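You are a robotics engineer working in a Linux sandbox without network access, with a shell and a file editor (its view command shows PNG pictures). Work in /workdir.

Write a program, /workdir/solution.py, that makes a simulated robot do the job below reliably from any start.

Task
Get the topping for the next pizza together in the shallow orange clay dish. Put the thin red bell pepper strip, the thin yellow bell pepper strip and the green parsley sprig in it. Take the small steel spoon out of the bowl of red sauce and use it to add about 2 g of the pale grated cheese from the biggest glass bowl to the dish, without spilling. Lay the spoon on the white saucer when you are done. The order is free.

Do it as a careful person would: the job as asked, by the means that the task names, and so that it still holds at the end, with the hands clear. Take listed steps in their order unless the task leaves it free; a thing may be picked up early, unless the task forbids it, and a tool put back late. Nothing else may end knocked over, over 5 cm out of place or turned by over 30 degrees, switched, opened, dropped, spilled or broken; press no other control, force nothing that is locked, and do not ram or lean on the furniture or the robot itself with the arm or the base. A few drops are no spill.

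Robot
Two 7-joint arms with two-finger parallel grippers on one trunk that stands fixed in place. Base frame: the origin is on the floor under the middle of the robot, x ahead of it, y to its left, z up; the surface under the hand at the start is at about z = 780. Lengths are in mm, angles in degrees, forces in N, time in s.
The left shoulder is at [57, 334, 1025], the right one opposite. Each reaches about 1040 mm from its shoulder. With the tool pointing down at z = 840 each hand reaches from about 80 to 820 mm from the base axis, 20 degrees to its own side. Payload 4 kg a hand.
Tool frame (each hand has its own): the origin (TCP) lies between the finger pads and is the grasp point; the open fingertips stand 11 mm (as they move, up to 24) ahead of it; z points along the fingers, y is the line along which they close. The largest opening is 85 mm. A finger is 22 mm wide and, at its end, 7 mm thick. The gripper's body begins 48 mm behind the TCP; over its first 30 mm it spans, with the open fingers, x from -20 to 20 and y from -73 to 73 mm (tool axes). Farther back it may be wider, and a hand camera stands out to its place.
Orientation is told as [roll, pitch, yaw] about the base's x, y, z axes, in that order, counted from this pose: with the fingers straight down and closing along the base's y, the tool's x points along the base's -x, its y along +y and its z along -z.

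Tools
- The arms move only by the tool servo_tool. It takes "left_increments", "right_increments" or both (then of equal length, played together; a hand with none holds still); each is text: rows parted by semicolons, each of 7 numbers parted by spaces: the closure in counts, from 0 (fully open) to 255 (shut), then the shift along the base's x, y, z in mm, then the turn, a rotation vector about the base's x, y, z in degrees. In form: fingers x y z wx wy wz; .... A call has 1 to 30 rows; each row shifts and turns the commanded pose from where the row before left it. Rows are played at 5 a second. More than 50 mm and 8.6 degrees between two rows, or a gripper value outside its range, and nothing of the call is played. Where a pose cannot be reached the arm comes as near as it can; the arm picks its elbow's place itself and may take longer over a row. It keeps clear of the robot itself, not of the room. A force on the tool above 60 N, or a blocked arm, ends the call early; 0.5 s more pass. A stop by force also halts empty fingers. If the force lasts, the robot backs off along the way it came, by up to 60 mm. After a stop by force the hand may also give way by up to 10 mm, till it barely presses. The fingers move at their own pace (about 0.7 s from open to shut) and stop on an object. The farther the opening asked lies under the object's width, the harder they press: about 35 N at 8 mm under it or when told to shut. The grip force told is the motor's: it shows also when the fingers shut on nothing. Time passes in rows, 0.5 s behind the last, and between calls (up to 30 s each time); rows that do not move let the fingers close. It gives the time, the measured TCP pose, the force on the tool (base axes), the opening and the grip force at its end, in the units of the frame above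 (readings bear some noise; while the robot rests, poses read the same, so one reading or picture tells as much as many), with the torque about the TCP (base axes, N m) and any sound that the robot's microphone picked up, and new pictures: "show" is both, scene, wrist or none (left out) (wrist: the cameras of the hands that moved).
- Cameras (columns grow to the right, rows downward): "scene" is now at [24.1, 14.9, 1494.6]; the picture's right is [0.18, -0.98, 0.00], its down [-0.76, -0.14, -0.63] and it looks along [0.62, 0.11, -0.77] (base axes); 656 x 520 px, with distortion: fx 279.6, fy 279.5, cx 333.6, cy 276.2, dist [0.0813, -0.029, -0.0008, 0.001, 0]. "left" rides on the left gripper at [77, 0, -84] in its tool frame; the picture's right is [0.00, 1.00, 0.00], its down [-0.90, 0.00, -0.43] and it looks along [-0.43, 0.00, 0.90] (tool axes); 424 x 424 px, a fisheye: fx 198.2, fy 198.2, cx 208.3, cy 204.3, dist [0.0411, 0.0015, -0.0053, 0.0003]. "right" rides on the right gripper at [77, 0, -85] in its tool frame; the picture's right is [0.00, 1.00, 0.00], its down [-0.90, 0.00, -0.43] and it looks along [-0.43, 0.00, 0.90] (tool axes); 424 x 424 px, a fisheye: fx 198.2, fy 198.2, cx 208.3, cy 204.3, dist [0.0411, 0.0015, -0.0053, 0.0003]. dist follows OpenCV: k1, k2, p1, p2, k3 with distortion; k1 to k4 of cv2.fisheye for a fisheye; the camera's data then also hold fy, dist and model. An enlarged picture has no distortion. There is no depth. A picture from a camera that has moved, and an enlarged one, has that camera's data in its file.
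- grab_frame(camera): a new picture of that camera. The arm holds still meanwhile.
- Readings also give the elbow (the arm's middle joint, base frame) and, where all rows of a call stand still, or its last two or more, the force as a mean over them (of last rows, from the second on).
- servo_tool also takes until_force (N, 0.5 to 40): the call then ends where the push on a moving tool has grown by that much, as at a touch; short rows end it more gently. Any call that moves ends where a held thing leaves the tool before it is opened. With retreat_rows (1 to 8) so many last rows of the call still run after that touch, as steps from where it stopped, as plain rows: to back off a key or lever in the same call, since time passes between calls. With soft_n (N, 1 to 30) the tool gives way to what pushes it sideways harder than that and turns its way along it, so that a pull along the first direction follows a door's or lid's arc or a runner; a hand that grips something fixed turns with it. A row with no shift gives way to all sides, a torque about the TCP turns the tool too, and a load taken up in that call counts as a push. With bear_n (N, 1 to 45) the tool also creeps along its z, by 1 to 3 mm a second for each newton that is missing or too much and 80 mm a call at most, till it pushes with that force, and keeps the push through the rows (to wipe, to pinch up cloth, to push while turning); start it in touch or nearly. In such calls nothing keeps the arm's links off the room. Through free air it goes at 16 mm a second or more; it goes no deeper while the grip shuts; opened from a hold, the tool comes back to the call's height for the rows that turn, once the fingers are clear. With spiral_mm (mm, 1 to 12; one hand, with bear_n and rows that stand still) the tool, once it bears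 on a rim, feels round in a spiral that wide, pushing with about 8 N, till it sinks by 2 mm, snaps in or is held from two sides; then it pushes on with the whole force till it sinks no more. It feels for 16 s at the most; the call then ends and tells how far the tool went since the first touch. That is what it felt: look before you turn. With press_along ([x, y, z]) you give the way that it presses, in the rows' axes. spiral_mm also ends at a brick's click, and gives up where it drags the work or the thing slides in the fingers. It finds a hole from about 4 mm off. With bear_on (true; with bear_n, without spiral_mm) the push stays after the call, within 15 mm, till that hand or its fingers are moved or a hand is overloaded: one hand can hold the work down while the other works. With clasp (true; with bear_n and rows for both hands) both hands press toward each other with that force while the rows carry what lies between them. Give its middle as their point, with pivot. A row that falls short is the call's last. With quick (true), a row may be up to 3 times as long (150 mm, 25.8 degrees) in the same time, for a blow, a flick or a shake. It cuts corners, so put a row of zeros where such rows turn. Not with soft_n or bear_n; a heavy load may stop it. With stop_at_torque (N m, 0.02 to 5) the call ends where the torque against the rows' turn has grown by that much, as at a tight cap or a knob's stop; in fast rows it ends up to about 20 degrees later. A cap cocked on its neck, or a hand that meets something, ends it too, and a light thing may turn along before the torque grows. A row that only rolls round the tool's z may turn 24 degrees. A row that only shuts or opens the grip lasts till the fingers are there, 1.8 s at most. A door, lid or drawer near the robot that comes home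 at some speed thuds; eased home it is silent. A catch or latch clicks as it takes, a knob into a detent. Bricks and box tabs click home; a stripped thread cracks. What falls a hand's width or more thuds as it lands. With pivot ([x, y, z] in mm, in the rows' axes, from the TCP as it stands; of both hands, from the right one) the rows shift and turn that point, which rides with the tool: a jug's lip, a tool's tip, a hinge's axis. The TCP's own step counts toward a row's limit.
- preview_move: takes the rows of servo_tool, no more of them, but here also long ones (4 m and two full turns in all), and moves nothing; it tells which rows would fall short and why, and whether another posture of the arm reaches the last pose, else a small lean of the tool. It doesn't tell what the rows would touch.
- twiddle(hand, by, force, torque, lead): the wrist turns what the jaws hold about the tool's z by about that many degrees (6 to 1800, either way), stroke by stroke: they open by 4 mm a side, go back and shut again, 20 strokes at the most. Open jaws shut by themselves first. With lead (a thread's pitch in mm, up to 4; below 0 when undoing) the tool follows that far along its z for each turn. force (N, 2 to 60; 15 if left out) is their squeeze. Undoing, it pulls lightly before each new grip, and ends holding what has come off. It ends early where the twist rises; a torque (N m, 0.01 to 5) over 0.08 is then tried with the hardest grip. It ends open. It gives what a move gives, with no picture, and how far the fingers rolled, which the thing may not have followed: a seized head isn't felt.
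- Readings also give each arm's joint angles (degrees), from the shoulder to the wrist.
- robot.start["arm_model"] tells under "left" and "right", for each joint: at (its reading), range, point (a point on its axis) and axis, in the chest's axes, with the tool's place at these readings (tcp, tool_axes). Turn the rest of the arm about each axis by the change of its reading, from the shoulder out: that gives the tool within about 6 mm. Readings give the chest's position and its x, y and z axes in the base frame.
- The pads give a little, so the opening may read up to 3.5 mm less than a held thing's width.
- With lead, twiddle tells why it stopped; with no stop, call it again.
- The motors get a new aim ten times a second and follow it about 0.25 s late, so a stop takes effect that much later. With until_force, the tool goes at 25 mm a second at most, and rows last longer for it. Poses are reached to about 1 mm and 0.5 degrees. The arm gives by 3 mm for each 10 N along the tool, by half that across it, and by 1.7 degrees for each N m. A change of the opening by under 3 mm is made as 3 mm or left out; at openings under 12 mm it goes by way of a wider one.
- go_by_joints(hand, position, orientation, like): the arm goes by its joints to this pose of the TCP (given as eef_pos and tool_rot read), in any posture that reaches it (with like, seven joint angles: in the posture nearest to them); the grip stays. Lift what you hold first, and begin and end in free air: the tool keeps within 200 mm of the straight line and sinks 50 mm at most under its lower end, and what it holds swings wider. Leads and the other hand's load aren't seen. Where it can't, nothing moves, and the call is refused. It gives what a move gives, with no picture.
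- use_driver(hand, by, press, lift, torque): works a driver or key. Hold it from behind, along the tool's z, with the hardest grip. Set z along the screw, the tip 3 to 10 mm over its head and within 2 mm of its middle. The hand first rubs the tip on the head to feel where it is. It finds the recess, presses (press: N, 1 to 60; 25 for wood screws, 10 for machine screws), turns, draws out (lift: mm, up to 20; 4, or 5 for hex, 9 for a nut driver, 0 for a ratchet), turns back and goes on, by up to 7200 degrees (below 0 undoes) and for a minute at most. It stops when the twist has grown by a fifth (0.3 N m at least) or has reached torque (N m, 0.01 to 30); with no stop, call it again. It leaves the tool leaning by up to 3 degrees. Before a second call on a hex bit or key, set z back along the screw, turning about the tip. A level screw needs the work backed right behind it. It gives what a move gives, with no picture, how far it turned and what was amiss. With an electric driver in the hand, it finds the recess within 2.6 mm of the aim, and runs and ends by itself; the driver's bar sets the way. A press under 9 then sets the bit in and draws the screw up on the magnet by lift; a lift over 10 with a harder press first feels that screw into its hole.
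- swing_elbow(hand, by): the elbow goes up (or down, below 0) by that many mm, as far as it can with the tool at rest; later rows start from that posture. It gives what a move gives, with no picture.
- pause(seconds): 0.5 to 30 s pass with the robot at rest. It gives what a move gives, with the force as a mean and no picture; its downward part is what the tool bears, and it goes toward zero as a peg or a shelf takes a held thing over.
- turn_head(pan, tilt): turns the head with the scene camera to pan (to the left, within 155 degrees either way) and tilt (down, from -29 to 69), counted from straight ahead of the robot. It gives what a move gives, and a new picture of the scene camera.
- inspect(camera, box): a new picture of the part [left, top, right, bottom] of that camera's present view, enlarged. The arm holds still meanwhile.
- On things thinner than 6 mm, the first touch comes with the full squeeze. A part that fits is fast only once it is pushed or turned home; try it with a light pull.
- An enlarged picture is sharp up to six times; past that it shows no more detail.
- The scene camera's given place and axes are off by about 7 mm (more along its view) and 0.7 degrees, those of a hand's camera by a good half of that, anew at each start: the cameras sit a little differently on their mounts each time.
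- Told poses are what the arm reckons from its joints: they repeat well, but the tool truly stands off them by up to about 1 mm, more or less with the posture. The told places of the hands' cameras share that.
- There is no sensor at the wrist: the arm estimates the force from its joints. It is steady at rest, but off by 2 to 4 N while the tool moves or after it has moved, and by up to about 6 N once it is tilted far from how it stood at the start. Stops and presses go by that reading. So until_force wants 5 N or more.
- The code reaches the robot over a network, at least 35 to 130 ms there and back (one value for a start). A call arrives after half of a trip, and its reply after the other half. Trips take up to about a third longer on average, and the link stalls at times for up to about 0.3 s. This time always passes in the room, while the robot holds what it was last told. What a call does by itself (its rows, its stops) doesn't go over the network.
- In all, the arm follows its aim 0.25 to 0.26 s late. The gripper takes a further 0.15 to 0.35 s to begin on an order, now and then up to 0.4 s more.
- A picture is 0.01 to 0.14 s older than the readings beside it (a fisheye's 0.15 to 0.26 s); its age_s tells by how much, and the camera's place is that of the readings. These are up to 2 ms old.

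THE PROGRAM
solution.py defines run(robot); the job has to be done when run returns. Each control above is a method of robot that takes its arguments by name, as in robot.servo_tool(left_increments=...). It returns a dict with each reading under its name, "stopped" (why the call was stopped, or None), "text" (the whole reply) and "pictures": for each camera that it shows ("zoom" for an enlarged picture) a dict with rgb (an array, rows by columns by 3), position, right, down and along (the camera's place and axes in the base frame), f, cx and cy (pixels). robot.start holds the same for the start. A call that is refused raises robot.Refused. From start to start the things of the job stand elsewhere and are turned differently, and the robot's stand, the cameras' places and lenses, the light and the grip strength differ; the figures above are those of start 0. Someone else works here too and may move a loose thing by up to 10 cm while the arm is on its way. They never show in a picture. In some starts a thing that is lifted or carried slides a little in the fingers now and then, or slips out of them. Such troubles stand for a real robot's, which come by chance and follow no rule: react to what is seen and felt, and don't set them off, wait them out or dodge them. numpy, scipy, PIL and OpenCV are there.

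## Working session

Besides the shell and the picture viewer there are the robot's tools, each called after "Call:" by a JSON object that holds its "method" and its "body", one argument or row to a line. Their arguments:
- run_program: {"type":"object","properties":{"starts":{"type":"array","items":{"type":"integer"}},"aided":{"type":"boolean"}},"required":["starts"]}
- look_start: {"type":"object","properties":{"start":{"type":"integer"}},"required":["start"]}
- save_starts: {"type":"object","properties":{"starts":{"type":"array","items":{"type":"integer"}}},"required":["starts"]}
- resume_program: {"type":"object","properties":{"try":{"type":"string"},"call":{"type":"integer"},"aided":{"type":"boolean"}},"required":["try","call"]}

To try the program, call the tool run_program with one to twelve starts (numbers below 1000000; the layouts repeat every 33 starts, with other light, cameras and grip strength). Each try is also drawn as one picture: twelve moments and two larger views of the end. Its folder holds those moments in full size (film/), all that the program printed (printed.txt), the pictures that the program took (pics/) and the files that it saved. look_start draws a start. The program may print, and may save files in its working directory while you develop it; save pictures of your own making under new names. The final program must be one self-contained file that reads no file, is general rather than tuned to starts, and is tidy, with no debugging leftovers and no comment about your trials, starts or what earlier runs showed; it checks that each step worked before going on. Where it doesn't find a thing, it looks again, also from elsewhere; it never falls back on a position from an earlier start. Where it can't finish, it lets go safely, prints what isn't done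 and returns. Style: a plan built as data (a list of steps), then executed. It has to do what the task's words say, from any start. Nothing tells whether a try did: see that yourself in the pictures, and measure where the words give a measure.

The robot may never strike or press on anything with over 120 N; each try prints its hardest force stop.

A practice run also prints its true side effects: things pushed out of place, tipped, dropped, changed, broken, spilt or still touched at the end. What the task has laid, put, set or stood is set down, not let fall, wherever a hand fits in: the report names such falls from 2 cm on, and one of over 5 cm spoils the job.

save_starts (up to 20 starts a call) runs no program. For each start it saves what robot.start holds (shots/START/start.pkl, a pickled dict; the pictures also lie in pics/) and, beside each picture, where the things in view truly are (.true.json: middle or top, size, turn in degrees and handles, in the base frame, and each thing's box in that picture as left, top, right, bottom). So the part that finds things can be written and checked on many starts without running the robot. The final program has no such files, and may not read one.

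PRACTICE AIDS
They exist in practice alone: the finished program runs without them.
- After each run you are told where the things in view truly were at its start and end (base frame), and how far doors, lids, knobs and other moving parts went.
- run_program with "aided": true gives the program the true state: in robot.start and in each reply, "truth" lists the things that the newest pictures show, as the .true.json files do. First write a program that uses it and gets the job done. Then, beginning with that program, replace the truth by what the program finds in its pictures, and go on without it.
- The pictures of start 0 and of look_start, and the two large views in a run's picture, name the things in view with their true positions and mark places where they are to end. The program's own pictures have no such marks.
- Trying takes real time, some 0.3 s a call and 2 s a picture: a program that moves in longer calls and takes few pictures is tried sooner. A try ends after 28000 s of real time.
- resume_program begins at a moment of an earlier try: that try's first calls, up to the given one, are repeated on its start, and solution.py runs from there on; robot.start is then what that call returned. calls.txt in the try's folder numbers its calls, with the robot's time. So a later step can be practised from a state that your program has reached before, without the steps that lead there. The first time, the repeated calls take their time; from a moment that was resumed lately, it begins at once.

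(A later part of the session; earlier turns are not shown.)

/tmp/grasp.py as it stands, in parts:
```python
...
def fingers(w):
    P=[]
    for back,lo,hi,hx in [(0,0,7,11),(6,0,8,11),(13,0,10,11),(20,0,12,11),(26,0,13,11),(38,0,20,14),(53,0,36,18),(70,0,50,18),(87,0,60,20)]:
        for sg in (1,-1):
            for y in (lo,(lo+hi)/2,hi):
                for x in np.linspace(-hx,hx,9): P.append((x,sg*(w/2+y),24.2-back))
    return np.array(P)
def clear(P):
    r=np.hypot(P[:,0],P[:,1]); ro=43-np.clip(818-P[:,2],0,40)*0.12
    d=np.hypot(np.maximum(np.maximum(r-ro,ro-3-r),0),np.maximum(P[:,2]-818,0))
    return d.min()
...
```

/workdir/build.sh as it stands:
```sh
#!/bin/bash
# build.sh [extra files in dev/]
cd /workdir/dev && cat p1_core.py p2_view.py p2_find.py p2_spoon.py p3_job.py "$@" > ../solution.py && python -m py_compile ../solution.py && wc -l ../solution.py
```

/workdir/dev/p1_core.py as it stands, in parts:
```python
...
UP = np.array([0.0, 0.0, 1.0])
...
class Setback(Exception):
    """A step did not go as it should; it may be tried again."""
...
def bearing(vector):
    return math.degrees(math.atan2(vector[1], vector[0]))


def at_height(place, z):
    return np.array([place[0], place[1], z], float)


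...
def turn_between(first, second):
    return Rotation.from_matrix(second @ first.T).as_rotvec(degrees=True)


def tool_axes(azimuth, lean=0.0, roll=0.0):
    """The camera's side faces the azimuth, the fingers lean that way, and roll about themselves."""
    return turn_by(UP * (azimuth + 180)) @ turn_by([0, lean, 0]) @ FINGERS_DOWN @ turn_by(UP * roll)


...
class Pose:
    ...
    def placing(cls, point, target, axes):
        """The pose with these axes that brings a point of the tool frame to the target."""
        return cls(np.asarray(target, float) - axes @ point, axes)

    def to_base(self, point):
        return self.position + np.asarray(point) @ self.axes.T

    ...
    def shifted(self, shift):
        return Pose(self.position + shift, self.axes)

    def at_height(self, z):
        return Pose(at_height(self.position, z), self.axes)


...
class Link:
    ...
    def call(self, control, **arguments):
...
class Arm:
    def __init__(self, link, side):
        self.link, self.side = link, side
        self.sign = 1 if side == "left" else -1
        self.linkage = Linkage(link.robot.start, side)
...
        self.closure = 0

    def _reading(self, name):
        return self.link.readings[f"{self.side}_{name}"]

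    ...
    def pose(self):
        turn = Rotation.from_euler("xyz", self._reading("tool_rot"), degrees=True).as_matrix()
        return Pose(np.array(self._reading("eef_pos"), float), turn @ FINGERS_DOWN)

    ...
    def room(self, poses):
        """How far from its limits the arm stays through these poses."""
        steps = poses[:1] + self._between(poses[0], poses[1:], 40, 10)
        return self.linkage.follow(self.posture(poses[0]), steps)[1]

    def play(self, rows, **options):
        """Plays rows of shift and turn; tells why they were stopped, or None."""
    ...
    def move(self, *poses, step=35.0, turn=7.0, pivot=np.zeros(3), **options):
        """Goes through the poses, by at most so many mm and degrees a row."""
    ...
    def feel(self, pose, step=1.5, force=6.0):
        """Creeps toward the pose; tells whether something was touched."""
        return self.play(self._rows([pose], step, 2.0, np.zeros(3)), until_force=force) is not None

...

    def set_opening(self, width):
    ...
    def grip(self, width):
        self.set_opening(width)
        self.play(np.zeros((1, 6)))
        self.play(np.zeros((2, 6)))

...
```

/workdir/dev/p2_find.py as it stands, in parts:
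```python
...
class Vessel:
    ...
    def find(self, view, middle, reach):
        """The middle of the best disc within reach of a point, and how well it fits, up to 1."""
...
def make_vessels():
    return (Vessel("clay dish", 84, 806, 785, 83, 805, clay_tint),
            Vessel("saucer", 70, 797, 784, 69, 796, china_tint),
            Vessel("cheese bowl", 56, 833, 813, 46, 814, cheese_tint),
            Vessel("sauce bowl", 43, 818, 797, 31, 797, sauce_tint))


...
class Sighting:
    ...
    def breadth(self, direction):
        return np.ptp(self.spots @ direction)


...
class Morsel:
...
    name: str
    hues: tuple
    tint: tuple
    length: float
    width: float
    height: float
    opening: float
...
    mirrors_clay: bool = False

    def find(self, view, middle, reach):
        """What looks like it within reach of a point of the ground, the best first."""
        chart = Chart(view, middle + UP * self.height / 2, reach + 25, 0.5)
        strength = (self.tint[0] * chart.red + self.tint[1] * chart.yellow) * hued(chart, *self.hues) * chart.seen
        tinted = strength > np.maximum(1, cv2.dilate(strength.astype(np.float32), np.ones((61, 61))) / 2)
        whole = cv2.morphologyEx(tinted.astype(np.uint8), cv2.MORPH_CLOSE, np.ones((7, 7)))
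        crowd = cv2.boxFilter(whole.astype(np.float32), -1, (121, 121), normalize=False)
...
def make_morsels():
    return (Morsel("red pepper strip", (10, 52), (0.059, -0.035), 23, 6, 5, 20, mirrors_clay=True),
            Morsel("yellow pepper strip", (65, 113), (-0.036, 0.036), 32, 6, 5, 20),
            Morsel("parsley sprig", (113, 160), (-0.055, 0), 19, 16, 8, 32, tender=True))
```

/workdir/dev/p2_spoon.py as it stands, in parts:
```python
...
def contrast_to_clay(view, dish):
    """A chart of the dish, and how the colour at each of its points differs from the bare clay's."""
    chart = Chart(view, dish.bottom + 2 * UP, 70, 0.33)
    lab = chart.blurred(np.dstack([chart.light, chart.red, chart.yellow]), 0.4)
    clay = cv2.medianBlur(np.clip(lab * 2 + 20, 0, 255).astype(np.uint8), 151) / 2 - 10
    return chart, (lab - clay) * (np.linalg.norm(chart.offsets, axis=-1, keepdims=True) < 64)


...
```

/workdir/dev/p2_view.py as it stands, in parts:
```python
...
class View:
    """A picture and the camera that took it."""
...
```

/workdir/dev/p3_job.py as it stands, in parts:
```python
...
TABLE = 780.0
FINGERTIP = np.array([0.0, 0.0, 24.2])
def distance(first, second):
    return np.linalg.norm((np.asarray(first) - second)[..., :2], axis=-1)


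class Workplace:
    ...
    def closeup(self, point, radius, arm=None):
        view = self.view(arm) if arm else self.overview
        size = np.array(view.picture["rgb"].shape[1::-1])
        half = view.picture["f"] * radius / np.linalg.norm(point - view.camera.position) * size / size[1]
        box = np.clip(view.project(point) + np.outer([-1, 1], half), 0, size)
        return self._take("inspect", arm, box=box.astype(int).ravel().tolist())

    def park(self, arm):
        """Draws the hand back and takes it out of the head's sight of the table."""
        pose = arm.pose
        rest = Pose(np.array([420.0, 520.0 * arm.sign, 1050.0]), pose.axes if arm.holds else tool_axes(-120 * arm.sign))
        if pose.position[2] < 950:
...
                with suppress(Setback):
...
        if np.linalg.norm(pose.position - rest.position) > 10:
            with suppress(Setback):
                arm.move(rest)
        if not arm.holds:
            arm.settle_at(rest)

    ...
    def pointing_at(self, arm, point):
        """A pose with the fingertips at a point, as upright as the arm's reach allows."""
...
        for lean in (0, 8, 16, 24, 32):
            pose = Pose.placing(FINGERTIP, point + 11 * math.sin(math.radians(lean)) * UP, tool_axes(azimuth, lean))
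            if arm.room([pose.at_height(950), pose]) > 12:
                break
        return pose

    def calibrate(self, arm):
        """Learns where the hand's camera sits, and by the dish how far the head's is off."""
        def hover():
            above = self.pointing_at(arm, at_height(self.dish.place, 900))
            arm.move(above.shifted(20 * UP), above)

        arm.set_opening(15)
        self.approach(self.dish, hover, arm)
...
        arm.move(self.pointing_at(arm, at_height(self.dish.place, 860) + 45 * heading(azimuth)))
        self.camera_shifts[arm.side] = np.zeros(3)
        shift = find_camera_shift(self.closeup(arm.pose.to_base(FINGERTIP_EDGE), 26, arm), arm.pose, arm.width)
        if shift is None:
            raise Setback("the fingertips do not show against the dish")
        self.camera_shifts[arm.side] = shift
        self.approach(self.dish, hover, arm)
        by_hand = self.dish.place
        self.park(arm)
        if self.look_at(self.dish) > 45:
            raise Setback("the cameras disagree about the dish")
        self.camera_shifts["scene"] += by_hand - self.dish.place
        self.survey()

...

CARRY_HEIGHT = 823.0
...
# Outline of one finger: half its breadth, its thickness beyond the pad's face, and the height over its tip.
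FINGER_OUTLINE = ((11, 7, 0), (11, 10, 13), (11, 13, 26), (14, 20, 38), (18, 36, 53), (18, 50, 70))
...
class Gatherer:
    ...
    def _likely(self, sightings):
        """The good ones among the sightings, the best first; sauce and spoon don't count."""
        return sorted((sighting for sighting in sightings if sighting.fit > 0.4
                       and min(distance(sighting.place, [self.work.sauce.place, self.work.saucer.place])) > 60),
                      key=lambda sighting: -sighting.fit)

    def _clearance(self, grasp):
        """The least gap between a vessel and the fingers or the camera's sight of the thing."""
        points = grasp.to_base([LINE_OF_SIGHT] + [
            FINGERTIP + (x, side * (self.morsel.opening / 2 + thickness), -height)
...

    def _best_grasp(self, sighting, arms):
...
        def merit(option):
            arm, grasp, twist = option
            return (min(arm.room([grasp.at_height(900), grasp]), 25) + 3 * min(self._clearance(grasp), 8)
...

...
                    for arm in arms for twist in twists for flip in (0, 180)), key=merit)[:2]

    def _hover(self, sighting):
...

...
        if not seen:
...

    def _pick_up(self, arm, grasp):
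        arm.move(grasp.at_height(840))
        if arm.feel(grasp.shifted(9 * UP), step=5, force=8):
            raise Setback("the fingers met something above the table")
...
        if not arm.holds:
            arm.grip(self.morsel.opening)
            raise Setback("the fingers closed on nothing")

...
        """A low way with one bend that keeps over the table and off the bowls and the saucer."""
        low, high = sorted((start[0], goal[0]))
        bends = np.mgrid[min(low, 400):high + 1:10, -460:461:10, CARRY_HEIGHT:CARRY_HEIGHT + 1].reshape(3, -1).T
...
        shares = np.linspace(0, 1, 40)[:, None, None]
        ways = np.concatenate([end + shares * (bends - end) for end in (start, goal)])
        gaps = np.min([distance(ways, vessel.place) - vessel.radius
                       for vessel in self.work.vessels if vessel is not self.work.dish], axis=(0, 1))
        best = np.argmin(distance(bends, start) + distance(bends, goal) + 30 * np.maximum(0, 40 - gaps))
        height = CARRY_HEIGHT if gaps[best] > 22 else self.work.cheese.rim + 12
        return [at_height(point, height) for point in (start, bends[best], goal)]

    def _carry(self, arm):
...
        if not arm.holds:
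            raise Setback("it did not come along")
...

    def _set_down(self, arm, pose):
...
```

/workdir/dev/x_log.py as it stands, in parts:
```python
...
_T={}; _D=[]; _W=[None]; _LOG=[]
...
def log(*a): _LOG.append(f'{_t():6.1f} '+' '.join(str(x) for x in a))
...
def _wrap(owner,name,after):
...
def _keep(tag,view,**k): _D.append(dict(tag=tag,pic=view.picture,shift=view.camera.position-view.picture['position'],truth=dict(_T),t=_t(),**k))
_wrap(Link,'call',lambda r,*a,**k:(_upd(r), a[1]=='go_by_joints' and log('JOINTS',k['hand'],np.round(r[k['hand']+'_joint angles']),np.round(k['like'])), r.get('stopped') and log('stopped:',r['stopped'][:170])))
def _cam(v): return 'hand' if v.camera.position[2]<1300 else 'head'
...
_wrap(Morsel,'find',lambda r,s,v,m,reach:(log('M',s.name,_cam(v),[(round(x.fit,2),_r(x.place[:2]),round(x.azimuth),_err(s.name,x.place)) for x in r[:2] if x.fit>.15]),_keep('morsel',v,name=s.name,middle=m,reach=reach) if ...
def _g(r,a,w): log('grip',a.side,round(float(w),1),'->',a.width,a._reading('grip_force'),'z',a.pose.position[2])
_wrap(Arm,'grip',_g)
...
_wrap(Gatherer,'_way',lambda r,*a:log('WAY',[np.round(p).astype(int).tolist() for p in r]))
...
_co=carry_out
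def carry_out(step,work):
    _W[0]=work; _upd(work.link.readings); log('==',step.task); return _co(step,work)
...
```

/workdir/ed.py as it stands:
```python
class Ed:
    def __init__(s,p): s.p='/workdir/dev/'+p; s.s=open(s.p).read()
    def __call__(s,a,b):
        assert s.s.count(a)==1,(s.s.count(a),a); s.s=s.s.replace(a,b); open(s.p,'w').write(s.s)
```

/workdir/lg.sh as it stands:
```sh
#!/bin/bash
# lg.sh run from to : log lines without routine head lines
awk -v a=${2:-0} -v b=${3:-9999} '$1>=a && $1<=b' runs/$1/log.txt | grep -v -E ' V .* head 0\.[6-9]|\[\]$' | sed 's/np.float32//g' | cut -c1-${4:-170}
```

View /tmp/m.png

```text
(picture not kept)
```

```bash
cd /workdir && python - <<'EOF'
from ed import Ed
e=Ed('p2_find.py')
e('''    """A small thing of one strong colour, with the openings at which it is met and held."""''',
  '''    """A small thing of one strong colour, and the opening at which the fingers meet it."""''')
e("    grips: tuple\n","    tender: bool = False\n")
e("23, 6, 5, 20, (3.5,), mirrors_clay=True)","23, 6, 5, 20, mirrors_clay=True)")
e("32, 6, 5, 20, (3.5,))","32, 6, 5, 20)")
e("19, 16, 8, 32, (14, 11, 8))","19, 16, 8, 32, tender=True)")
e=Ed('p3_job.py')
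e('''        if arm.feel(grasp.shifted(-3 * UP)):
            arm.shift(0.7 * UP)
        for width in self.morsel.grips:
            arm.grip(width)
            if arm.holds:
                return
        arm.grip(self.morsel.opening)
        raise Setback("the fingers closed on nothing")
''','''        arm.feel(grasp.shifted(-6 * UP))
        arm.adjust(arm.pose.shifted(TIP_SWING * self.morsel.opening * UP))
        arm.grip(self._breadth(arm) - TENDER_SQUEEZE if self.morsel.tender else STRIP_GRIP)
        if not arm.holds:
            arm.grip(self.morsel.opening)
            raise Setback("the fingers closed on nothing")
''')
e('''    def _pick_up(self, arm, grasp):
''','''    def _breadth(self, arm):
        """How broad the thing is between the open fingers."""
        tips = at_height(arm.pose.position, TABLE)
        seen = self._likely(self.morsel.find(self.work.closeup(tips, 26, arm), tips, 9))
        if not seen:
            raise Setback("it does not lie between the fingers")
        return seen[0].breadth(arm.pose.axes[:, 1])

    def _pick_up(self, arm, grasp):
''')
e('''CARRY_HEIGHT = 823.0
''','''CARRY_HEIGHT = 823.0
STRIP_GRIP = 3.5
# A tender thing is gripped this far under its breadth: more would dent it, and with much less
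# the jaws drive on to the opening asked with their full force.
TENDER_SQUEEZE = 5.6
# As they close, the fingertips swing down by this share of their opening.
TIP_SWING = 0.04
''')
e('''        """The arm and pose that close across the thing with most room."""
        def merit(option):
            arm, grasp, twist = option
            return (min(arm.room([grasp.at_height(900), grasp]), 25) + 3 * min(self._clearance(grasp), 8)
                    - abs(twist) * (1 - self.morsel.width / self.morsel.length) * 0.4
                    - np.linalg.norm(turn_between(arm.pose.axes, grasp.axes)) / 60)

        twists = (0, 15, -15, 30, -30) if self.morsel.length > 2 * self.morsel.width else range(-90, 90, 30)
        return max(((arm, Pose.placing(FINGERTIP, sighting.place, tool_axes(sighting.azimuth + twist + flip)), twist)
                    for arm in arms for twist in twists for flip in (0, 180)), key=merit)[:2]
''','''        """The arm and pose with most room that close across a strip, or along a bunch, which then won't tip."""
        def merit(option):
            arm, grasp, twist = option
            return (min(arm.room([grasp.at_height(900), grasp]), 25) + 3 * min(self._clearance(grasp), 8)
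                    - 0.3 * abs(twist) - np.linalg.norm(turn_between(arm.pose.axes, grasp.axes)) / 60)

        slender = self.morsel.length > 2 * self.morsel.width
        azimuth, twists = (sighting.azimuth, range(-30, 31, 15)) if slender else (sighting.azimuth + 90, range(-80, 81, 20))
        return max(((arm, Pose.placing(FINGERTIP, sighting.place, tool_axes(azimuth + twist + flip)), twist)
                    for arm in arms for twist in twists for flip in (0, 180)), key=merit)[:2]
''')
e('''        start, bend, goal = self._way(arm.pose.to_base(FINGERTIP), self.work.dish.place + self.aside)
        axes = arm.pose.axes
        arm.move(Pose.placing(FINGERTIP, start, axes), step=10)
        if not arm.holds:
            raise Setback("it did not come along")
        arm.move(Pose.placing(FINGERTIP, bend, axes), self.work.pointing_at(arm, goal), step=25, pivot=FINGERTIP)
''','''        start, *onward = self._way(arm, arm.pose.to_base(FINGERTIP), self.work.dish.place + self.aside)
        arm.move(Pose.placing(FINGERTIP, start, arm.pose.axes), step=10)
        if not arm.holds:
            raise Setback("it did not come along")
        arm.move(*(self.work.pointing_at(arm, point) for point in onward), step=25, pivot=FINGERTIP)
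''')
e('''    def _way(self, start, goal):''','''    def _way(self, arm, start, goal):''')
e('''.reshape(3, -1).T
        shares''','''.reshape(3, -1).T
        bends = bends[distance(bends, arm.shoulder) < max(700, *distance([start, goal], arm.shoulder))]
        shares''')
e("azimuth = bearing(point - arm.linkage.points[1])","azimuth = bearing(point - arm.shoulder)")
e("azimuth = bearing(self.dish.place - arm.linkage.points[1])","azimuth = bearing(self.dish.place - arm.shoulder)")
e('''            clear = pose if arm.holds else pose.shifted(-40 * pose.axes[:, 2])
            arm.move(clear, clear.at_height(960))
''','''            clear = pose.shifted(45 * (UP if arm.holds else -pose.axes[:, 2]))
            for waypoint in (clear, clear.shifted(0.1 * (arm.shoulder - clear.position)).at_height(960)):
                with suppress(Setback):
                    arm.move(waypoint)
            if arm.pose.position[2] < 900:
                raise Setback(f"the {arm.side} hand does not come up")
''')
e=Ed('p1_core.py')
e('''    def shift(self, shift):
        self.play([np.r_[shift, 0, 0, 0]])
''','''    def adjust(self, pose):
        """Takes a pose nearby to a fraction of a millimetre."""
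        for _ in range(3):
            if np.linalg.norm(self.pose.position - pose.position) > 0.3:
                self.play([np.r_[pose.position - self.pose.position, 0, 0, 0]])
''')
e('''        self.closure = 0

''','''        self.shoulder = self.linkage.points[1]
        self.closure = 0

''')
e=Ed('x_log.py')
e("_co=carry_out\n","""def _b(r,s,arm):
    t=_T.get('parsley sprig'); log('BREADTH',round(float(r),1),t and (round((bearing(arm.pose.axes[:,1])-t['yaw'])%180),t['tilt']),'F',arm._reading('contact_force'))
_wrap(Gatherer,'_breadth',_b)
_co=carry_out
""")
e("log('grip',a.side,w,","log('grip',a.side,round(float(w),1),")
e("r['stopped'][:110]","r['stopped'][:170]")
EOF
grep -n "\.shift(" dev/p*.py; ./build.sh x_log.py
```

```text
1124 ../solution.py
```

Call:
{"method": "run_program", "body": {
  "starts": [12,4,13,14,15,16,18,19],
  "aided": true
}}

```text
start 12: the program ran to its end; ended at 322 s after 236 calls; force stops 0; side effects: none; picture: runs/042_start12/film.png
truly, at the start (base frame, mm): bell pepper strip middle [326.0, 74.0, 782.0], turned 74.0 degrees; clay dish middle [540.0, -140.0, 793.0], turned -90.0 degrees; bell pepper strip middle [382.0, -232.0, 782.0], turned -168.0 degrees; parsley sprig middle [426.0, -238.0, 784.0], turned 19.0 degrees; small spoon middle [468.0, -324.0, 806.0], turned 126.0 degrees; grated cheese bowl middle [473.0, 71.0, 807.0], turned -44.0 degrees; saucer top [389.0, 375.0, 784.0], turned 77.0 degrees; pizza sauce bowl middle [480.0, -340.0, 799.0], turned 90.0 degrees; sweetcorn bowl middle [655.0, -306.0, 799.0], turned -90.0 degrees; diced tomato bowl middle [671.0, -228.0, 799.0], turned -90.0 degrees; saucer middle [389.0, 375.0, 788.0], turned 77.0 degrees; chilli flake bowl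 middle [723.0, 18.0, 795.0], turned -90.0 degrees; olive bowl middle [778.0, -255.0, 803.0], turned -90.0 degrees; bread slice middle [726.0, -476.0, 813.0]; bread slice middle [744.0, -458.0, 800.0]; serving board middle [764.0, -444.0, 788.0], turned -61.0 degrees
truly, at the end (base frame, mm): bell pepper strip middle [528.0, -121.0, 787.0], turned 136.0 degrees; clay dish middle [540.0, -140.0, 793.0], turned -90.0 degrees; bell pepper strip middle [572.0, -140.0, 788.0], turned -54.0 degrees; parsley sprig middle [527.0, -162.0, 790.0], turned 62.0 degrees; small spoon middle [380.0, 388.0, 791.0], turned 137.0 degrees; grated cheese bowl middle [473.0, 71.0, 807.0], turned -44.0 degrees; saucer top [389.0, 375.0, 784.0], turned 77.0 degrees; saucer middle [389.0, 375.0, 788.0], turned 77.0 degrees; pizza sauce bowl middle [480.0, -340.0, 799.0], turned 90.0 degrees; bread slice middle [726.0, -476.0, 813.0]; sweetcorn bowl middle [655.0, -306.0, 799.0], turned -90.0 degrees; bread slice middle [744.0, -458.0, 800.0]; serving board middle [764.0, -444.0, 788.0], turned -61.0 degrees; pan support middle [803.0, 366.0, 883.0], turned -90.0 degrees
The topping is in the dish and the spoon on the saucer.
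time 321.6 counts [0, 4, 8, 12, 14] loads [5, 5, 5, 3]

start 4: the program ran to its end; ended at 304 s after 221 calls; force stops 0; side effects: none; picture: runs/042_start4/film.png
truly, at the start (base frame, mm): clay dish middle [640.0, -140.0, 793.0], turned -90.0 degrees; bell pepper strip middle [440.0, -44.0, 782.0], turned 68.0 degrees; parsley sprig middle [513.0, -439.0, 784.0], turned 106.0 degrees; small spoon middle [568.0, -324.0, 806.0], turned 126.0 degrees; grated cheese bowl middle [579.0, 46.0, 807.0], turned -93.0 degrees; saucer top [535.0, 317.0, 784.0], turned -4.0 degrees; pizza sauce bowl middle [580.0, -340.0, 799.0], turned 90.0 degrees; sweetcorn bowl middle [755.0, -306.0, 799.0], turned -90.0 degrees; saucer middle [535.0, 317.0, 788.0], turned -4.0 degrees; diced tomato bowl middle [771.0, -228.0, 799.0], turned -90.0 degrees; bread slice middle [826.0, -476.0, 813.0]; bread slice middle [844.0, -458.0, 800.0]; serving board middle [864.0, -444.0, 788.0], turned -61.0 degrees; olive bowl middle [878.0, -255.0, 803.0], turned -90.0 degrees
truly, at the end (base frame, mm): bell pepper strip middle [630.0, -120.0, 787.0], turned 142.0 degrees; clay dish middle [640.0, -140.0, 793.0], turned -90.0 degrees; bell pepper strip middle [665.0, -139.0, 787.0], turned 143.0 degrees; parsley sprig middle [631.0, -157.0, 790.0], turned 18.0 degrees; small spoon middle [520.0, 332.0, 792.0], turned 147.0 degrees; grated cheese bowl middle [579.0, 46.0, 807.0], turned -93.0 degrees; saucer top [535.0, 317.0, 784.0], turned -4.0 degrees; pizza sauce bowl middle [580.0, -340.0, 799.0], turned 90.0 degrees; saucer middle [535.0, 317.0, 788.0], turned -4.0 degrees
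The topping is in the dish and the spoon on the saucer.
time 303.7 counts [0, 4, 10, 14] loads [4, 7, 4]

start 13: the program ran to its end; ended at 267 s after 198 calls; force stops 0; side effects: none; picture: runs/042_start13/film.png
truly, at the start (base frame, mm): bell pepper strip middle [524.0, 216.0, 782.0], turned -12.0 degrees; clay dish middle [590.0, -140.0, 793.0], turned -90.0 degrees; bell pepper strip middle [384.0, -130.0, 782.0], turned 83.0 degrees; parsley sprig middle [455.0, -315.0, 784.0], turned 36.0 degrees; small spoon middle [518.0, -324.0, 806.0], turned 126.0 degrees; grated cheese bowl middle [534.0, 35.0, 807.0], turned -165.0 degrees; saucer top [493.0, 382.0, 784.0], turned 64.0 degrees; pizza sauce bowl middle [530.0, -340.0, 799.0], turned 90.0 degrees; sweetcorn bowl middle [705.0, -306.0, 799.0], turned -90.0 degrees; diced tomato bowl middle [721.0, -228.0, 799.0], turned -90.0 degrees; saucer middle [493.0, 382.0, 788.0], turned 64.0 degrees; bread slice middle [776.0, -476.0, 813.0]; olive bowl middle [828.0, -255.0, 803.0], turned -90.0 degrees; bread slice middle [794.0, -458.0, 800.0]
truly, at the end (base frame, mm): bell pepper strip middle [580.0, -120.0, 787.0], turned 139.0 degrees; clay dish middle [590.0, -140.0, 793.0], turned -90.0 degrees; bell pepper strip middle [621.0, -126.0, 787.0], turned 142.0 degrees; parsley sprig middle [592.0, -163.0, 789.0], turned 134.0 degrees; small spoon middle [481.0, 389.0, 790.0], turned 149.0 degrees; grated cheese bowl middle [534.0, 35.0, 807.0], turned -165.0 degrees; saucer top [493.0, 382.0, 784.0], turned 64.0 degrees; saucer middle [493.0, 382.0, 788.0], turned 64.0 degrees; pizza sauce bowl middle [530.0, -340.0, 799.0], turned 90.0 degrees; bread slice middle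 [776.0, -476.0, 813.0]; sweetcorn bowl middle [705.0, -306.0, 799.0], turned -90.0 degrees
The topping is in the dish and the spoon on the saucer.
time 267.2 counts [0, 12, 15] loads [13, 3]

start 14: the program ran to its end; ended at 326 s after 231 calls; force stops 0; side effects: none; picture: runs/042_start14/film.png
truly, at the start (base frame, mm): bell pepper strip middle [335.0, -212.0, 782.0], turned -165.0 degrees; clay dish middle [540.0, -140.0, 793.0], turned -90.0 degrees; bell pepper strip middle [336.0, -281.0, 782.0], turned -55.0 degrees; parsley sprig middle [401.0, -358.0, 784.0], turned 156.0 degrees; small spoon middle [468.0, -324.0, 806.0], turned 126.0 degrees; grated cheese bowl middle [569.0, 111.0, 807.0], turned 53.0 degrees; saucer top [471.0, 350.0, 784.0], turned 168.0 degrees; pizza sauce bowl middle [480.0, -340.0, 799.0], turned 90.0 degrees; sweetcorn bowl middle [655.0, -306.0, 799.0], turned -90.0 degrees; diced tomato bowl middle [671.0, -228.0, 799.0], turned -90.0 degrees; chilli flake bowl middle [723.0, 18.0, 795.0], turned -90.0 degrees; saucer middle [471.0, 350.0, 788.0], turned 168.0 degrees; bread slice middle [726.0, -476.0, 813.0]
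truly, at the end (base frame, mm): bell pepper strip middle [528.0, -120.0, 787.0], turned -44.0 degrees; clay dish middle [540.0, -140.0, 793.0], turned -90.0 degrees; bell pepper strip middle [571.0, -129.0, 788.0], turned -44.0 degrees; parsley sprig middle [528.0, -165.0, 789.0], turned 40.0 degrees; small spoon middle [463.0, 357.0, 790.0], turned 136.0 degrees; grated cheese bowl middle [569.0, 111.0, 807.0], turned 53.0 degrees; saucer top [471.0, 350.0, 784.0], turned 168.0 degrees; pizza sauce bowl middle [480.0, -340.0, 799.0], turned 90.0 degrees; saucer middle [471.0, 350.0, 788.0], turned 168.0 degrees; bread slice middle [726.0, -476.0, 813.0]; sweetcorn bowl middle [655.0, -306.0, 799.0], turned -90.0 degrees; bread slice middle [744.0, -458.0, 800.0]; serving board middle [764.0, -444.0, 788.0], turned -61.0 degrees; pan support middle [803.0, 366.0, 883.0], turned -90.0 degrees
The topping is in the dish and the spoon on the saucer.
time 325.5 counts [0, 10, 13, 13, 16] loads [9, 4, 7, 1]

start 15: the program ran to its end; ended at 259 s after 196 calls; force stops 0; side effects: none; picture: runs/042_start15/film.png
truly, at the start (base frame, mm): bell pepper strip middle [313.0, -7.0, 782.0], turned 171.0 degrees; clay dish middle [565.0, -72.0, 793.0], turned -73.0 degrees; bell pepper strip middle [430.0, 6.0, 782.0], turned -152.0 degrees; parsley sprig middle [367.0, -334.0, 784.0], turned 128.0 degrees; small spoon middle [468.0, -324.0, 806.0], turned 126.0 degrees; grated cheese bowl middle [463.0, 151.0, 807.0], turned 107.0 degrees; saucer top [413.0, 329.0, 784.0], turned 127.0 degrees; pizza sauce bowl middle [480.0, -340.0, 799.0], turned 90.0 degrees; sweetcorn bowl middle [655.0, -306.0, 799.0], turned -90.0 degrees; diced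 tomato bowl middle [671.0, -228.0, 799.0], turned -90.0 degrees; saucer middle [413.0, 329.0, 788.0], turned 127.0 degrees; olive bowl middle [778.0, -255.0, 803.0], turned -90.0 degrees; bread slice middle [726.0, -476.0, 813.0]; bread slice middle [744.0, -458.0, 800.0]; serving board middle [764.0, -444.0, 788.0], turned -61.0 degrees; chilli flake bowl middle [723.0, 18.0, 795.0], turned -90.0 degrees
truly, at the end (base frame, mm): bell pepper strip middle [551.0, -50.0, 793.0], turned 31.0 degrees; clay dish middle [565.0, -72.0, 793.0], turned -73.0 degrees; bell pepper strip middle [594.0, -67.0, 790.0], turned -36.0 degrees; parsley sprig middle [552.0, -99.0, 788.0], turned 22.0 degrees; small spoon middle [401.0, 339.0, 791.0], turned 127.0 degrees; grated cheese bowl middle [463.0, 151.0, 807.0], turned 107.0 degrees; saucer top [413.0, 329.0, 784.0], turned 127.0 degrees; pizza sauce bowl middle [480.0, -340.0, 799.0], turned 90.0 degrees; saucer middle [413.0, 329.0, 788.0], turned 127.0 degrees; bread slice middle [726.0, -476.0, 813.0]; sweetcorn bowl middle [655.0, -306.0, 799.0], turned -90.0 degrees; bread slice middle [744.0, -458.0, 800.0]; serving board middle [764.0, -444.0, 788.0], turned -61.0 degrees; pan support middle [803.0, 366.0, 883.0], turned -90.0 degrees
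The topping is in the dish and the spoon on the saucer.
time 258.9 counts [2, 9, 17] loads [8, 7]

start 16: the program ran to its end; ended at 272 s after 200 calls; force stops 0; side effects: none; picture: runs/042_start16/film.png
truly, at the start (base frame, mm): bell pepper strip middle [481.0, -5.0, 782.0], turned -152.0 degrees; clay dish middle [640.0, -90.0, 793.0], turned -90.0 degrees; parsley sprig middle [425.0, -125.0, 784.0], turned -60.0 degrees; small spoon middle [568.0, -274.0, 806.0], turned 126.0 degrees; grated cheese bowl middle [652.0, 172.0, 807.0], turned -107.0 degrees; saucer top [543.0, 355.0, 784.0], turned 67.0 degrees; pizza sauce bowl middle [580.0, -290.0, 799.0], turned 90.0 degrees; saucer middle [543.0, 355.0, 788.0], turned 67.0 degrees; sweetcorn bowl middle [755.0, -256.0, 799.0], turned -90.0 degrees; diced tomato bowl middle [771.0, -178.0, 799.0], turned -90.0 degrees
truly, at the end (base frame, mm): bell pepper strip middle [630.0, -64.0, 788.0], turned -35.0 degrees; clay dish middle [640.0, -90.0, 793.0], turned -90.0 degrees; bell pepper strip middle [666.0, -92.0, 787.0], turned -33.0 degrees; parsley sprig middle [629.0, -110.0, 788.0], turned 171.0 degrees; small spoon middle [532.0, 361.0, 790.0], turned 145.0 degrees; grated cheese bowl middle [652.0, 172.0, 807.0], turned -107.0 degrees; saucer top [543.0, 355.0, 784.0], turned 67.0 degrees; saucer middle [543.0, 355.0, 788.0], turned 67.0 degrees; pizza sauce bowl middle [580.0, -290.0, 799.0], turned 90.0 degrees
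The topping is in the dish and the spoon on the saucer.
time 271.4 counts [0, 6, 16] loads [9, 10]

start 18: the program ran to its end; ended at 318 s after 228 calls; force stops 0; side effects: none; picture: runs/042_start18/film.png
truly, at the start (base frame, mm): bell pepper strip middle [373.0, 222.0, 782.0], turned -170.0 degrees; clay dish middle [590.0, -90.0, 793.0], turned -90.0 degrees; bell pepper strip middle [485.0, -191.0, 782.0], turned 68.0 degrees; parsley sprig middle [618.0, -257.0, 784.0], turned -38.0 degrees; small spoon middle [518.0, -274.0, 806.0], turned 126.0 degrees; grated cheese bowl middle [526.0, 85.0, 807.0], turned 4.0 degrees; saucer top [589.0, 356.0, 784.0], turned 82.0 degrees; pizza sauce bowl middle [530.0, -290.0, 799.0], turned 90.0 degrees; saucer middle [589.0, 356.0, 788.0], turned 82.0 degrees; sweetcorn bowl middle [705.0, -256.0, 799.0], turned -90.0 degrees; diced tomato bowl middle [721.0, -178.0, 799.0], turned -90.0 degrees
truly, at the end (base frame, mm): bell pepper strip middle [577.0, -68.0, 787.0], turned 27.0 degrees; clay dish middle [590.0, -90.0, 793.0], turned -90.0 degrees; bell pepper strip middle [619.0, -92.0, 790.0], turned 135.0 degrees; parsley sprig middle [564.0, -115.0, 789.0], turned -162.0 degrees; small spoon middle [573.0, 362.0, 791.0], turned 159.0 degrees; grated cheese bowl middle [526.0, 85.0, 807.0], turned 4.0 degrees; saucer top [589.0, 356.0, 784.0], turned 82.0 degrees; saucer middle [589.0, 356.0, 788.0], turned 82.0 degrees; pizza sauce bowl middle [530.0, -290.0, 799.0], turned 90.0 degrees; bread slice middle [776.0, -426.0, 813.0]
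The topping is in the dish and the spoon on the saucer.
time 317.2 counts [0, 6, 10, 10, 14] loads [7, 5, 10, 5]

start 19: the program ran to its end; ended at 283 s after 214 calls; force stops 0; side effects: none; picture: runs/042_start19/film.png
truly, at the start (base frame, mm): bell pepper strip middle [388.0, -58.0, 782.0], turned -102.0 degrees; clay dish middle [590.0, -90.0, 793.0], turned -90.0 degrees; bell pepper strip middle [403.0, 36.0, 782.0], turned -154.0 degrees; parsley sprig middle [398.0, -382.0, 784.0], turned 1.0 degrees; small spoon middle [518.0, -274.0, 806.0], turned 126.0 degrees; grated cheese bowl middle [616.0, 153.0, 807.0], turned -98.0 degrees; saucer top [475.0, 416.0, 784.0], turned -133.0 degrees; pizza sauce bowl middle [530.0, -290.0, 799.0], turned 90.0 degrees; saucer middle [475.0, 416.0, 788.0], turned -133.0 degrees; sweetcorn bowl middle [705.0, -256.0, 799.0], turned -90.0 degrees; diced tomato bowl middle [721.0, -178.0, 799.0], turned -90.0 degrees; chilli flake bowl middle [773.0, 68.0, 795.0], turned -90.0 degrees; bread slice middle [776.0, -426.0, 813.0]
truly, at the end (base frame, mm): bell pepper strip middle [578.0, -70.0, 787.0], turned -39.0 degrees; clay dish middle [590.0, -90.0, 793.0], turned -90.0 degrees; bell pepper strip middle [622.0, -83.0, 787.0], turned -37.0 degrees; parsley sprig middle [564.0, -130.0, 789.0], turned -97.0 degrees; small spoon middle [461.0, 424.0, 791.0], turned 159.0 degrees; grated cheese bowl middle [616.0, 153.0, 807.0], turned -98.0 degrees; saucer top [475.0, 416.0, 784.0], turned -133.0 degrees; saucer middle [475.0, 416.0, 788.0], turned -133.0 degrees; pizza sauce bowl middle [530.0, -290.0, 799.0], turned 90.0 degrees; bread slice middle [776.0, -426.0, 813.0]
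The topping is in the dish and the spoon on the saucer.
time 283.3 counts [0, 6, 9, 14] loads [8, 5, 6]
```

```bash
cd /workdir
for r in runs/042*; do echo $r; grep -E -A1 'BREADTH' $r/log.txt | cut -c1-110 | paste - -; grep -E 'SETBACK|MOVED|left the tool' $r/log.txt | cut -c1-150; done; python cv.py "count.*" 75 8 240 runs/042_start15 runs/042_start14 runs/042_start18 runs/042_start16 runs/042_start19 runs/042_start13; cat cv.py
```

```text
runs/042_start12
 298.1 BREADTH 19.6 (146, 0) F [1.1, -0.5, -0.3]	 300.9 grip left 14.0 -> 18.4 15.4 z 805.3
runs/042_start13
 246.8 BREADTH 17.2 (80, 0) F [0.4, -0.9, 1.0]	 249.2 grip right 11.6 -> 16.6 16.3 z 804.4
runs/042_start14
 299.4 BREADTH 17.1 (81, 0) F [0.9, 1.1, 0.1]	 302.7 grip right 11.5 -> 17.2 13.9 z 804.0
runs/042_start15
 235.4 BREADTH 17.8 (95, 0) F [1.4, 0.4, 0.3]	 238.4 grip right 12.2 -> 16.6 18.0 z 804.2
runs/042_start16
 245.0 BREADTH 19.4 (129, 0) F [1.0, 1.6, 0.0]	 247.1 MOVED parsley sprig [425.0, -125.0, 784.0] [426.0, -122.0, 784.0]
 247.1 MOVED parsley sprig [425.0, -125.0, 784.0] [426.0, -122.0, 784.0]
runs/042_start18
 295.7 BREADTH 17.5 (114, 0) F [-0.6, 0.2, 1.0]	 299.0 grip right 11.9 -> 16.8 18.9 z 804.3
runs/042_start19
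 262.9 BREADTH 17.5 (90, 0) F [-0.9, -0.4, 0.8]	 266.0 grip right 11.9 -> 17.3 12.4 z 804.6
runs/042_start4
 279.9 BREADTH 18.0 (87, 0) F [-1.2, 2.3, -1.1]	 282.7 grip right 12.4 -> 17.2 13.2 z 807.0
23
"""cv.py tagregex reach cols size rundirs... : charts of logged pictures"""
import sys
exec(open('/workdir/dev/vload.py').read())
rx,reach,cols,size=sys.argv[1],float(sys.argv[2]),int(sys.argv[3]),int(sys.argv[4]); ims=[]
for r in sys.argv[5:]:
    D=pickle.load(open(r+'/data.pkl','rb'))
    last=max([i for i,d in enumerate(D) if d['tag']=='count'] or [0])
    for i,d in enumerate(D):
        tag=d['tag']+d.get('name','')+('last' if i==last else '')
        if re.fullmatch(rx,tag):
            m=at_height(d['place'],787) if 'place' in d else d.get('bowl',d.get('middle',d.get('found')))
            c=Chart(View(d['pic'],d['shift']),m,reach,reach/200)
            ims.append((f"{r.split('/')[-1]} t{d['t']:.0f} {d.get('n','')}",np.ascontiguousarray(lab2rgb(c)[::-1,::-1])))
sheet(ims,cols,size); print(len(ims))
```

View /tmp/m.png

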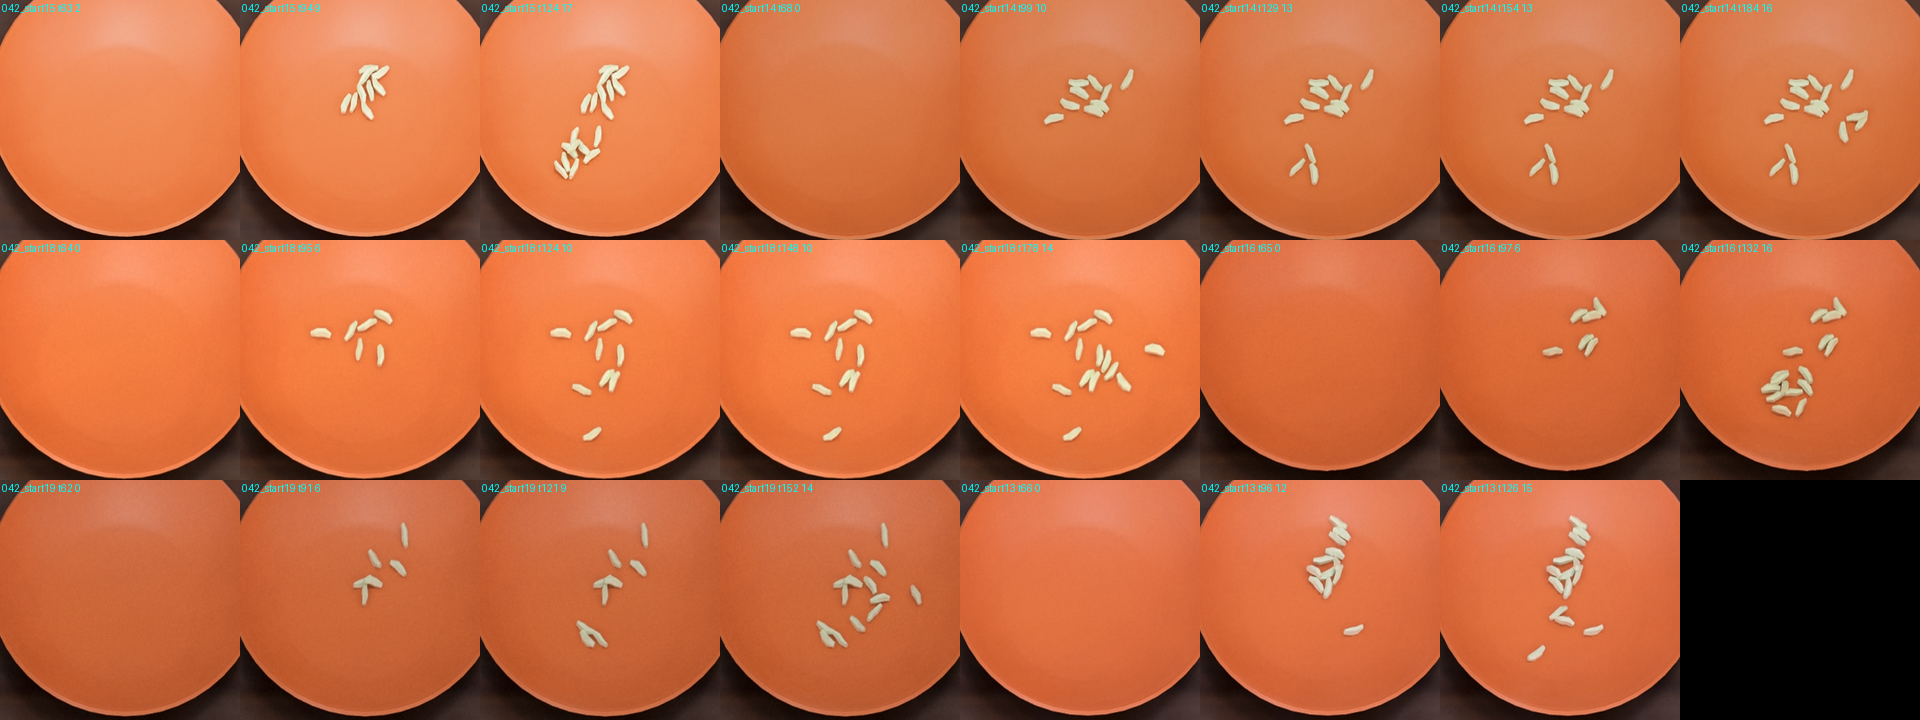

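```bash
cd /workdir && ./lg.sh 042_start4 265 284 220; for r in runs/042*; do grep -E 'grip \w+ 3.5' $r/log.txt | awk '{printf "%s/%s z%s  ", $6,$7,$9}'; echo; done; cat > /tmp/t.py <<'EOF'
exec(open('/workdir/dev/vload.py').read())
import glob
ims=[]
for r in sorted(glob.glob('runs/02[5-7]*')+glob.glob('runs/042*')):
    D=[d for d in pickle.load(open(r+'/data.pkl','rb')) if d['tag']=='count']
    if not D: continue
    d=D[0]; dish=make_vessels()[0]; dish.place=d['place']
    ch,con=contrast_to_clay(View(d['pic'],d['shift']),dish); p=con@[0.5,-1,-0.5]
    d2=D[-1]; dish.place=d2['place']; ch2,con2=contrast_to_clay(View(d2['pic'],d2['shift']),dish); p2=con2@[0.5,-1,-0.5]
    pale=p2>np.maximum(9,cv2.dilate(p2,np.ones((15,15)))/2); n,l,st,_=cv2.connectedComponentsWithStats(pale.astype(np.uint8))
    print(r,d['n'],'max',p.max().round(1),ch.offsets[np.unravel_index(p.argmax(),p.shape)].round(),'| last',d2['n'],sorted((round(p2[l==i].max()),round(st[i,4]*.109)) for i in range(1,n))[:4])
EOF
python /tmp/t.py
```

```text
 266.0 M yellow pepper strip head [(0.93, [628.7, -119.3], 141, [-1.3, 0.7])]
 266.0 == put the parsley sprig in the dish
 267.2 M parsley sprig head [(0.91, [509.8, -438.1], 173, [-3.2, 0.9])]
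 267.2 G right az 83 room 42 clear 41
 270.9 M parsley sprig hand [(0.81, [513.6, -438.8], -167, [0.6, 0.2])]
 270.9 G right az 103 room 44 clear 27
 272.5 M parsley sprig hand [(0.82, [513.7, -437.7], -163, [0.7, 1.3])]
 277.7 stopped: stopped in row 10 (right hand): the force on the tool changed by as much as was asked; the commanded pose now lies on the row's line, as far along as the tool got
 279.9 M parsley sprig hand [(0.93, [514.0, -438.6], -156, [1.0, 0.4])]
 279.9 BREADTH 18.0 (87, 0) F [-1.2, 2.3, -1.1]
 282.7 grip right 12.4 -> 17.2 13.2 z 807.0
 282.7 WAY [[514, -438, 823], [500, -320, 823], [628, -160, 823]]
5.1/37.4 z805.6  5.1/37.5 z804.7  
5.8/29.4 z804.8  5.8/29.1 z805.0  
5.6/21.3 z805.2  5.6/21.1 z805.0  
5.5/8.1 z805.2  5.5/7.3 z804.3  
5.1/32.6 z804.7  5.1/33.3 z804.8  
5.6/30.4 z806.1  5.6/30.6 z804.8  
6.1/5.5 z805.3  6.1/5.3 z805.1  
6.0/6.4 z805.1  6.0/6.7 z804.1  
runs/025_start0 0 max 8.3 [53. -3.] | last 15 [(64, 47), (70, 58), (71, 217), (74, 84)]
runs/025_start1 0 max 8.6 [51.  2.] | last 19 [(72, 43), (74, 39), (75, 44), (78, 55)]
runs/026_start10 0 max 7.2 [52.  1.] | last 17 [(61, 92), (66, 44), (66, 46), (68, 41)]
runs/026_start2 0 max 8.8 [50. -1.] | last 16 [(52, 88), (52, 101), (53, 43), (54, 48)]
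runs/026_start3 0 max 8.1 [ 51. -13.] | last 18 [(57, 43), (60, 39), (60, 42), (62, 40)]
runs/026_start6 0 max 9.5 [ 48. -14.] | last 15 [(58, 54), (58, 84), (61, 86), (62, 93)]
runs/026_start9 0 max 7.9 [52.  3.] | last 20 [(63, 48), (67, 360), (69, 42), (70, 105)]
runs/027_start11 0 max 8.2 [51.  0.] | last 15 [(62, 83), (65, 34), (69, 39), (70, 45)]
runs/027_start12 0 max 8.9 [54.  3.] | last 16 [(57, 39), (62, 46), (63, 54), (65, 40)]
runs/027_start17 0 max 9.7 [51.  5.] | last 17 [(9, 1), (9, 3), (10, 5), (10, 5)]
runs/027_start4 0 max 9.4 [52. -2.] | last 14 [(9, 0), (9, 0), (57, 42), (66, 44)]
runs/027_start42 0 max 9.8 [50.  6.] | last 17 [(71, 43), (72, 43), (72, 44), (72, 56)]
runs/027_start5 0 max 9.2 [50. -6.] | last 16 [(9, 0), (9, 1), (73, 49), (74, 43)]
runs/027_start7 0 max 7.2 [51.  5.] | last 16 [(75, 44), (76, 45), (76, 46), (76, 56)]
runs/027_start8 0 max 9.8 [ 48. -14.] | last 18 [(60, 53), (69, 43), (69, 46), (69, 76)]
runs/042_start12 0 max 8.7 [54. -1.] | last 14 [(54, 62), (61, 59), (63, 53), (65, 105)]
runs/042_start13 0 max 7.4 [52. -3.] | last 15 [(64, 148), (71, 52), (71, 94), (72, 49)]
runs/042_start14 0 max 6.9 [ 51. -13.] | last 16 [(59, 49), (65, 88), (65, 299), (66, 51)]
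runs/042_start15 2 max 10.7 [51.  5.] | last 17 [(10, 30), (68, 42), (68, 378), (72, 307)]
runs/042_start16 0 max 7.0 [52.  1.] | last 16 [(68, 48), (69, 40), (69, 155), (70, 52)]
runs/042_start18 0 max 7.5 [54.  6.] | last 14 [(71, 41), (71, 49), (72, 55), (74, 45)]
runs/042_start19 0 max 8.0 [53.  0.] | last 14 [(60, 44), (60, 47), (63, 45), (64, 51)]
runs/042_start4 0 max 8.8 [ 50. -12.] | last 14 [(9, 1), (10, 3), (65, 106), (67, 44)]
```

```bash
cd /workdir && python - <<'EOF'
from ed import Ed
e=Ed('p2_spoon.py')
e("pale = paler > np.maximum(9,","pale = paler > np.maximum(20,")
e=Ed('p3_job.py')
e("TENDER_SQUEEZE = 5.6","TENDER_SQUEEZE = 4.9")
e('''        arm.move(grasp.shifted(30 * UP), step=5)
        work.link.call("pause", seconds=2)
        arm.move(grasp.shifted(70 * UP), step=10)
''','''        arm.move(grasp.shifted(30 * UP), grasp.shifted(70 * UP), step=7)
''')
EOF
./build.sh x_log.py
```

```text
1122 ../solution.py
```

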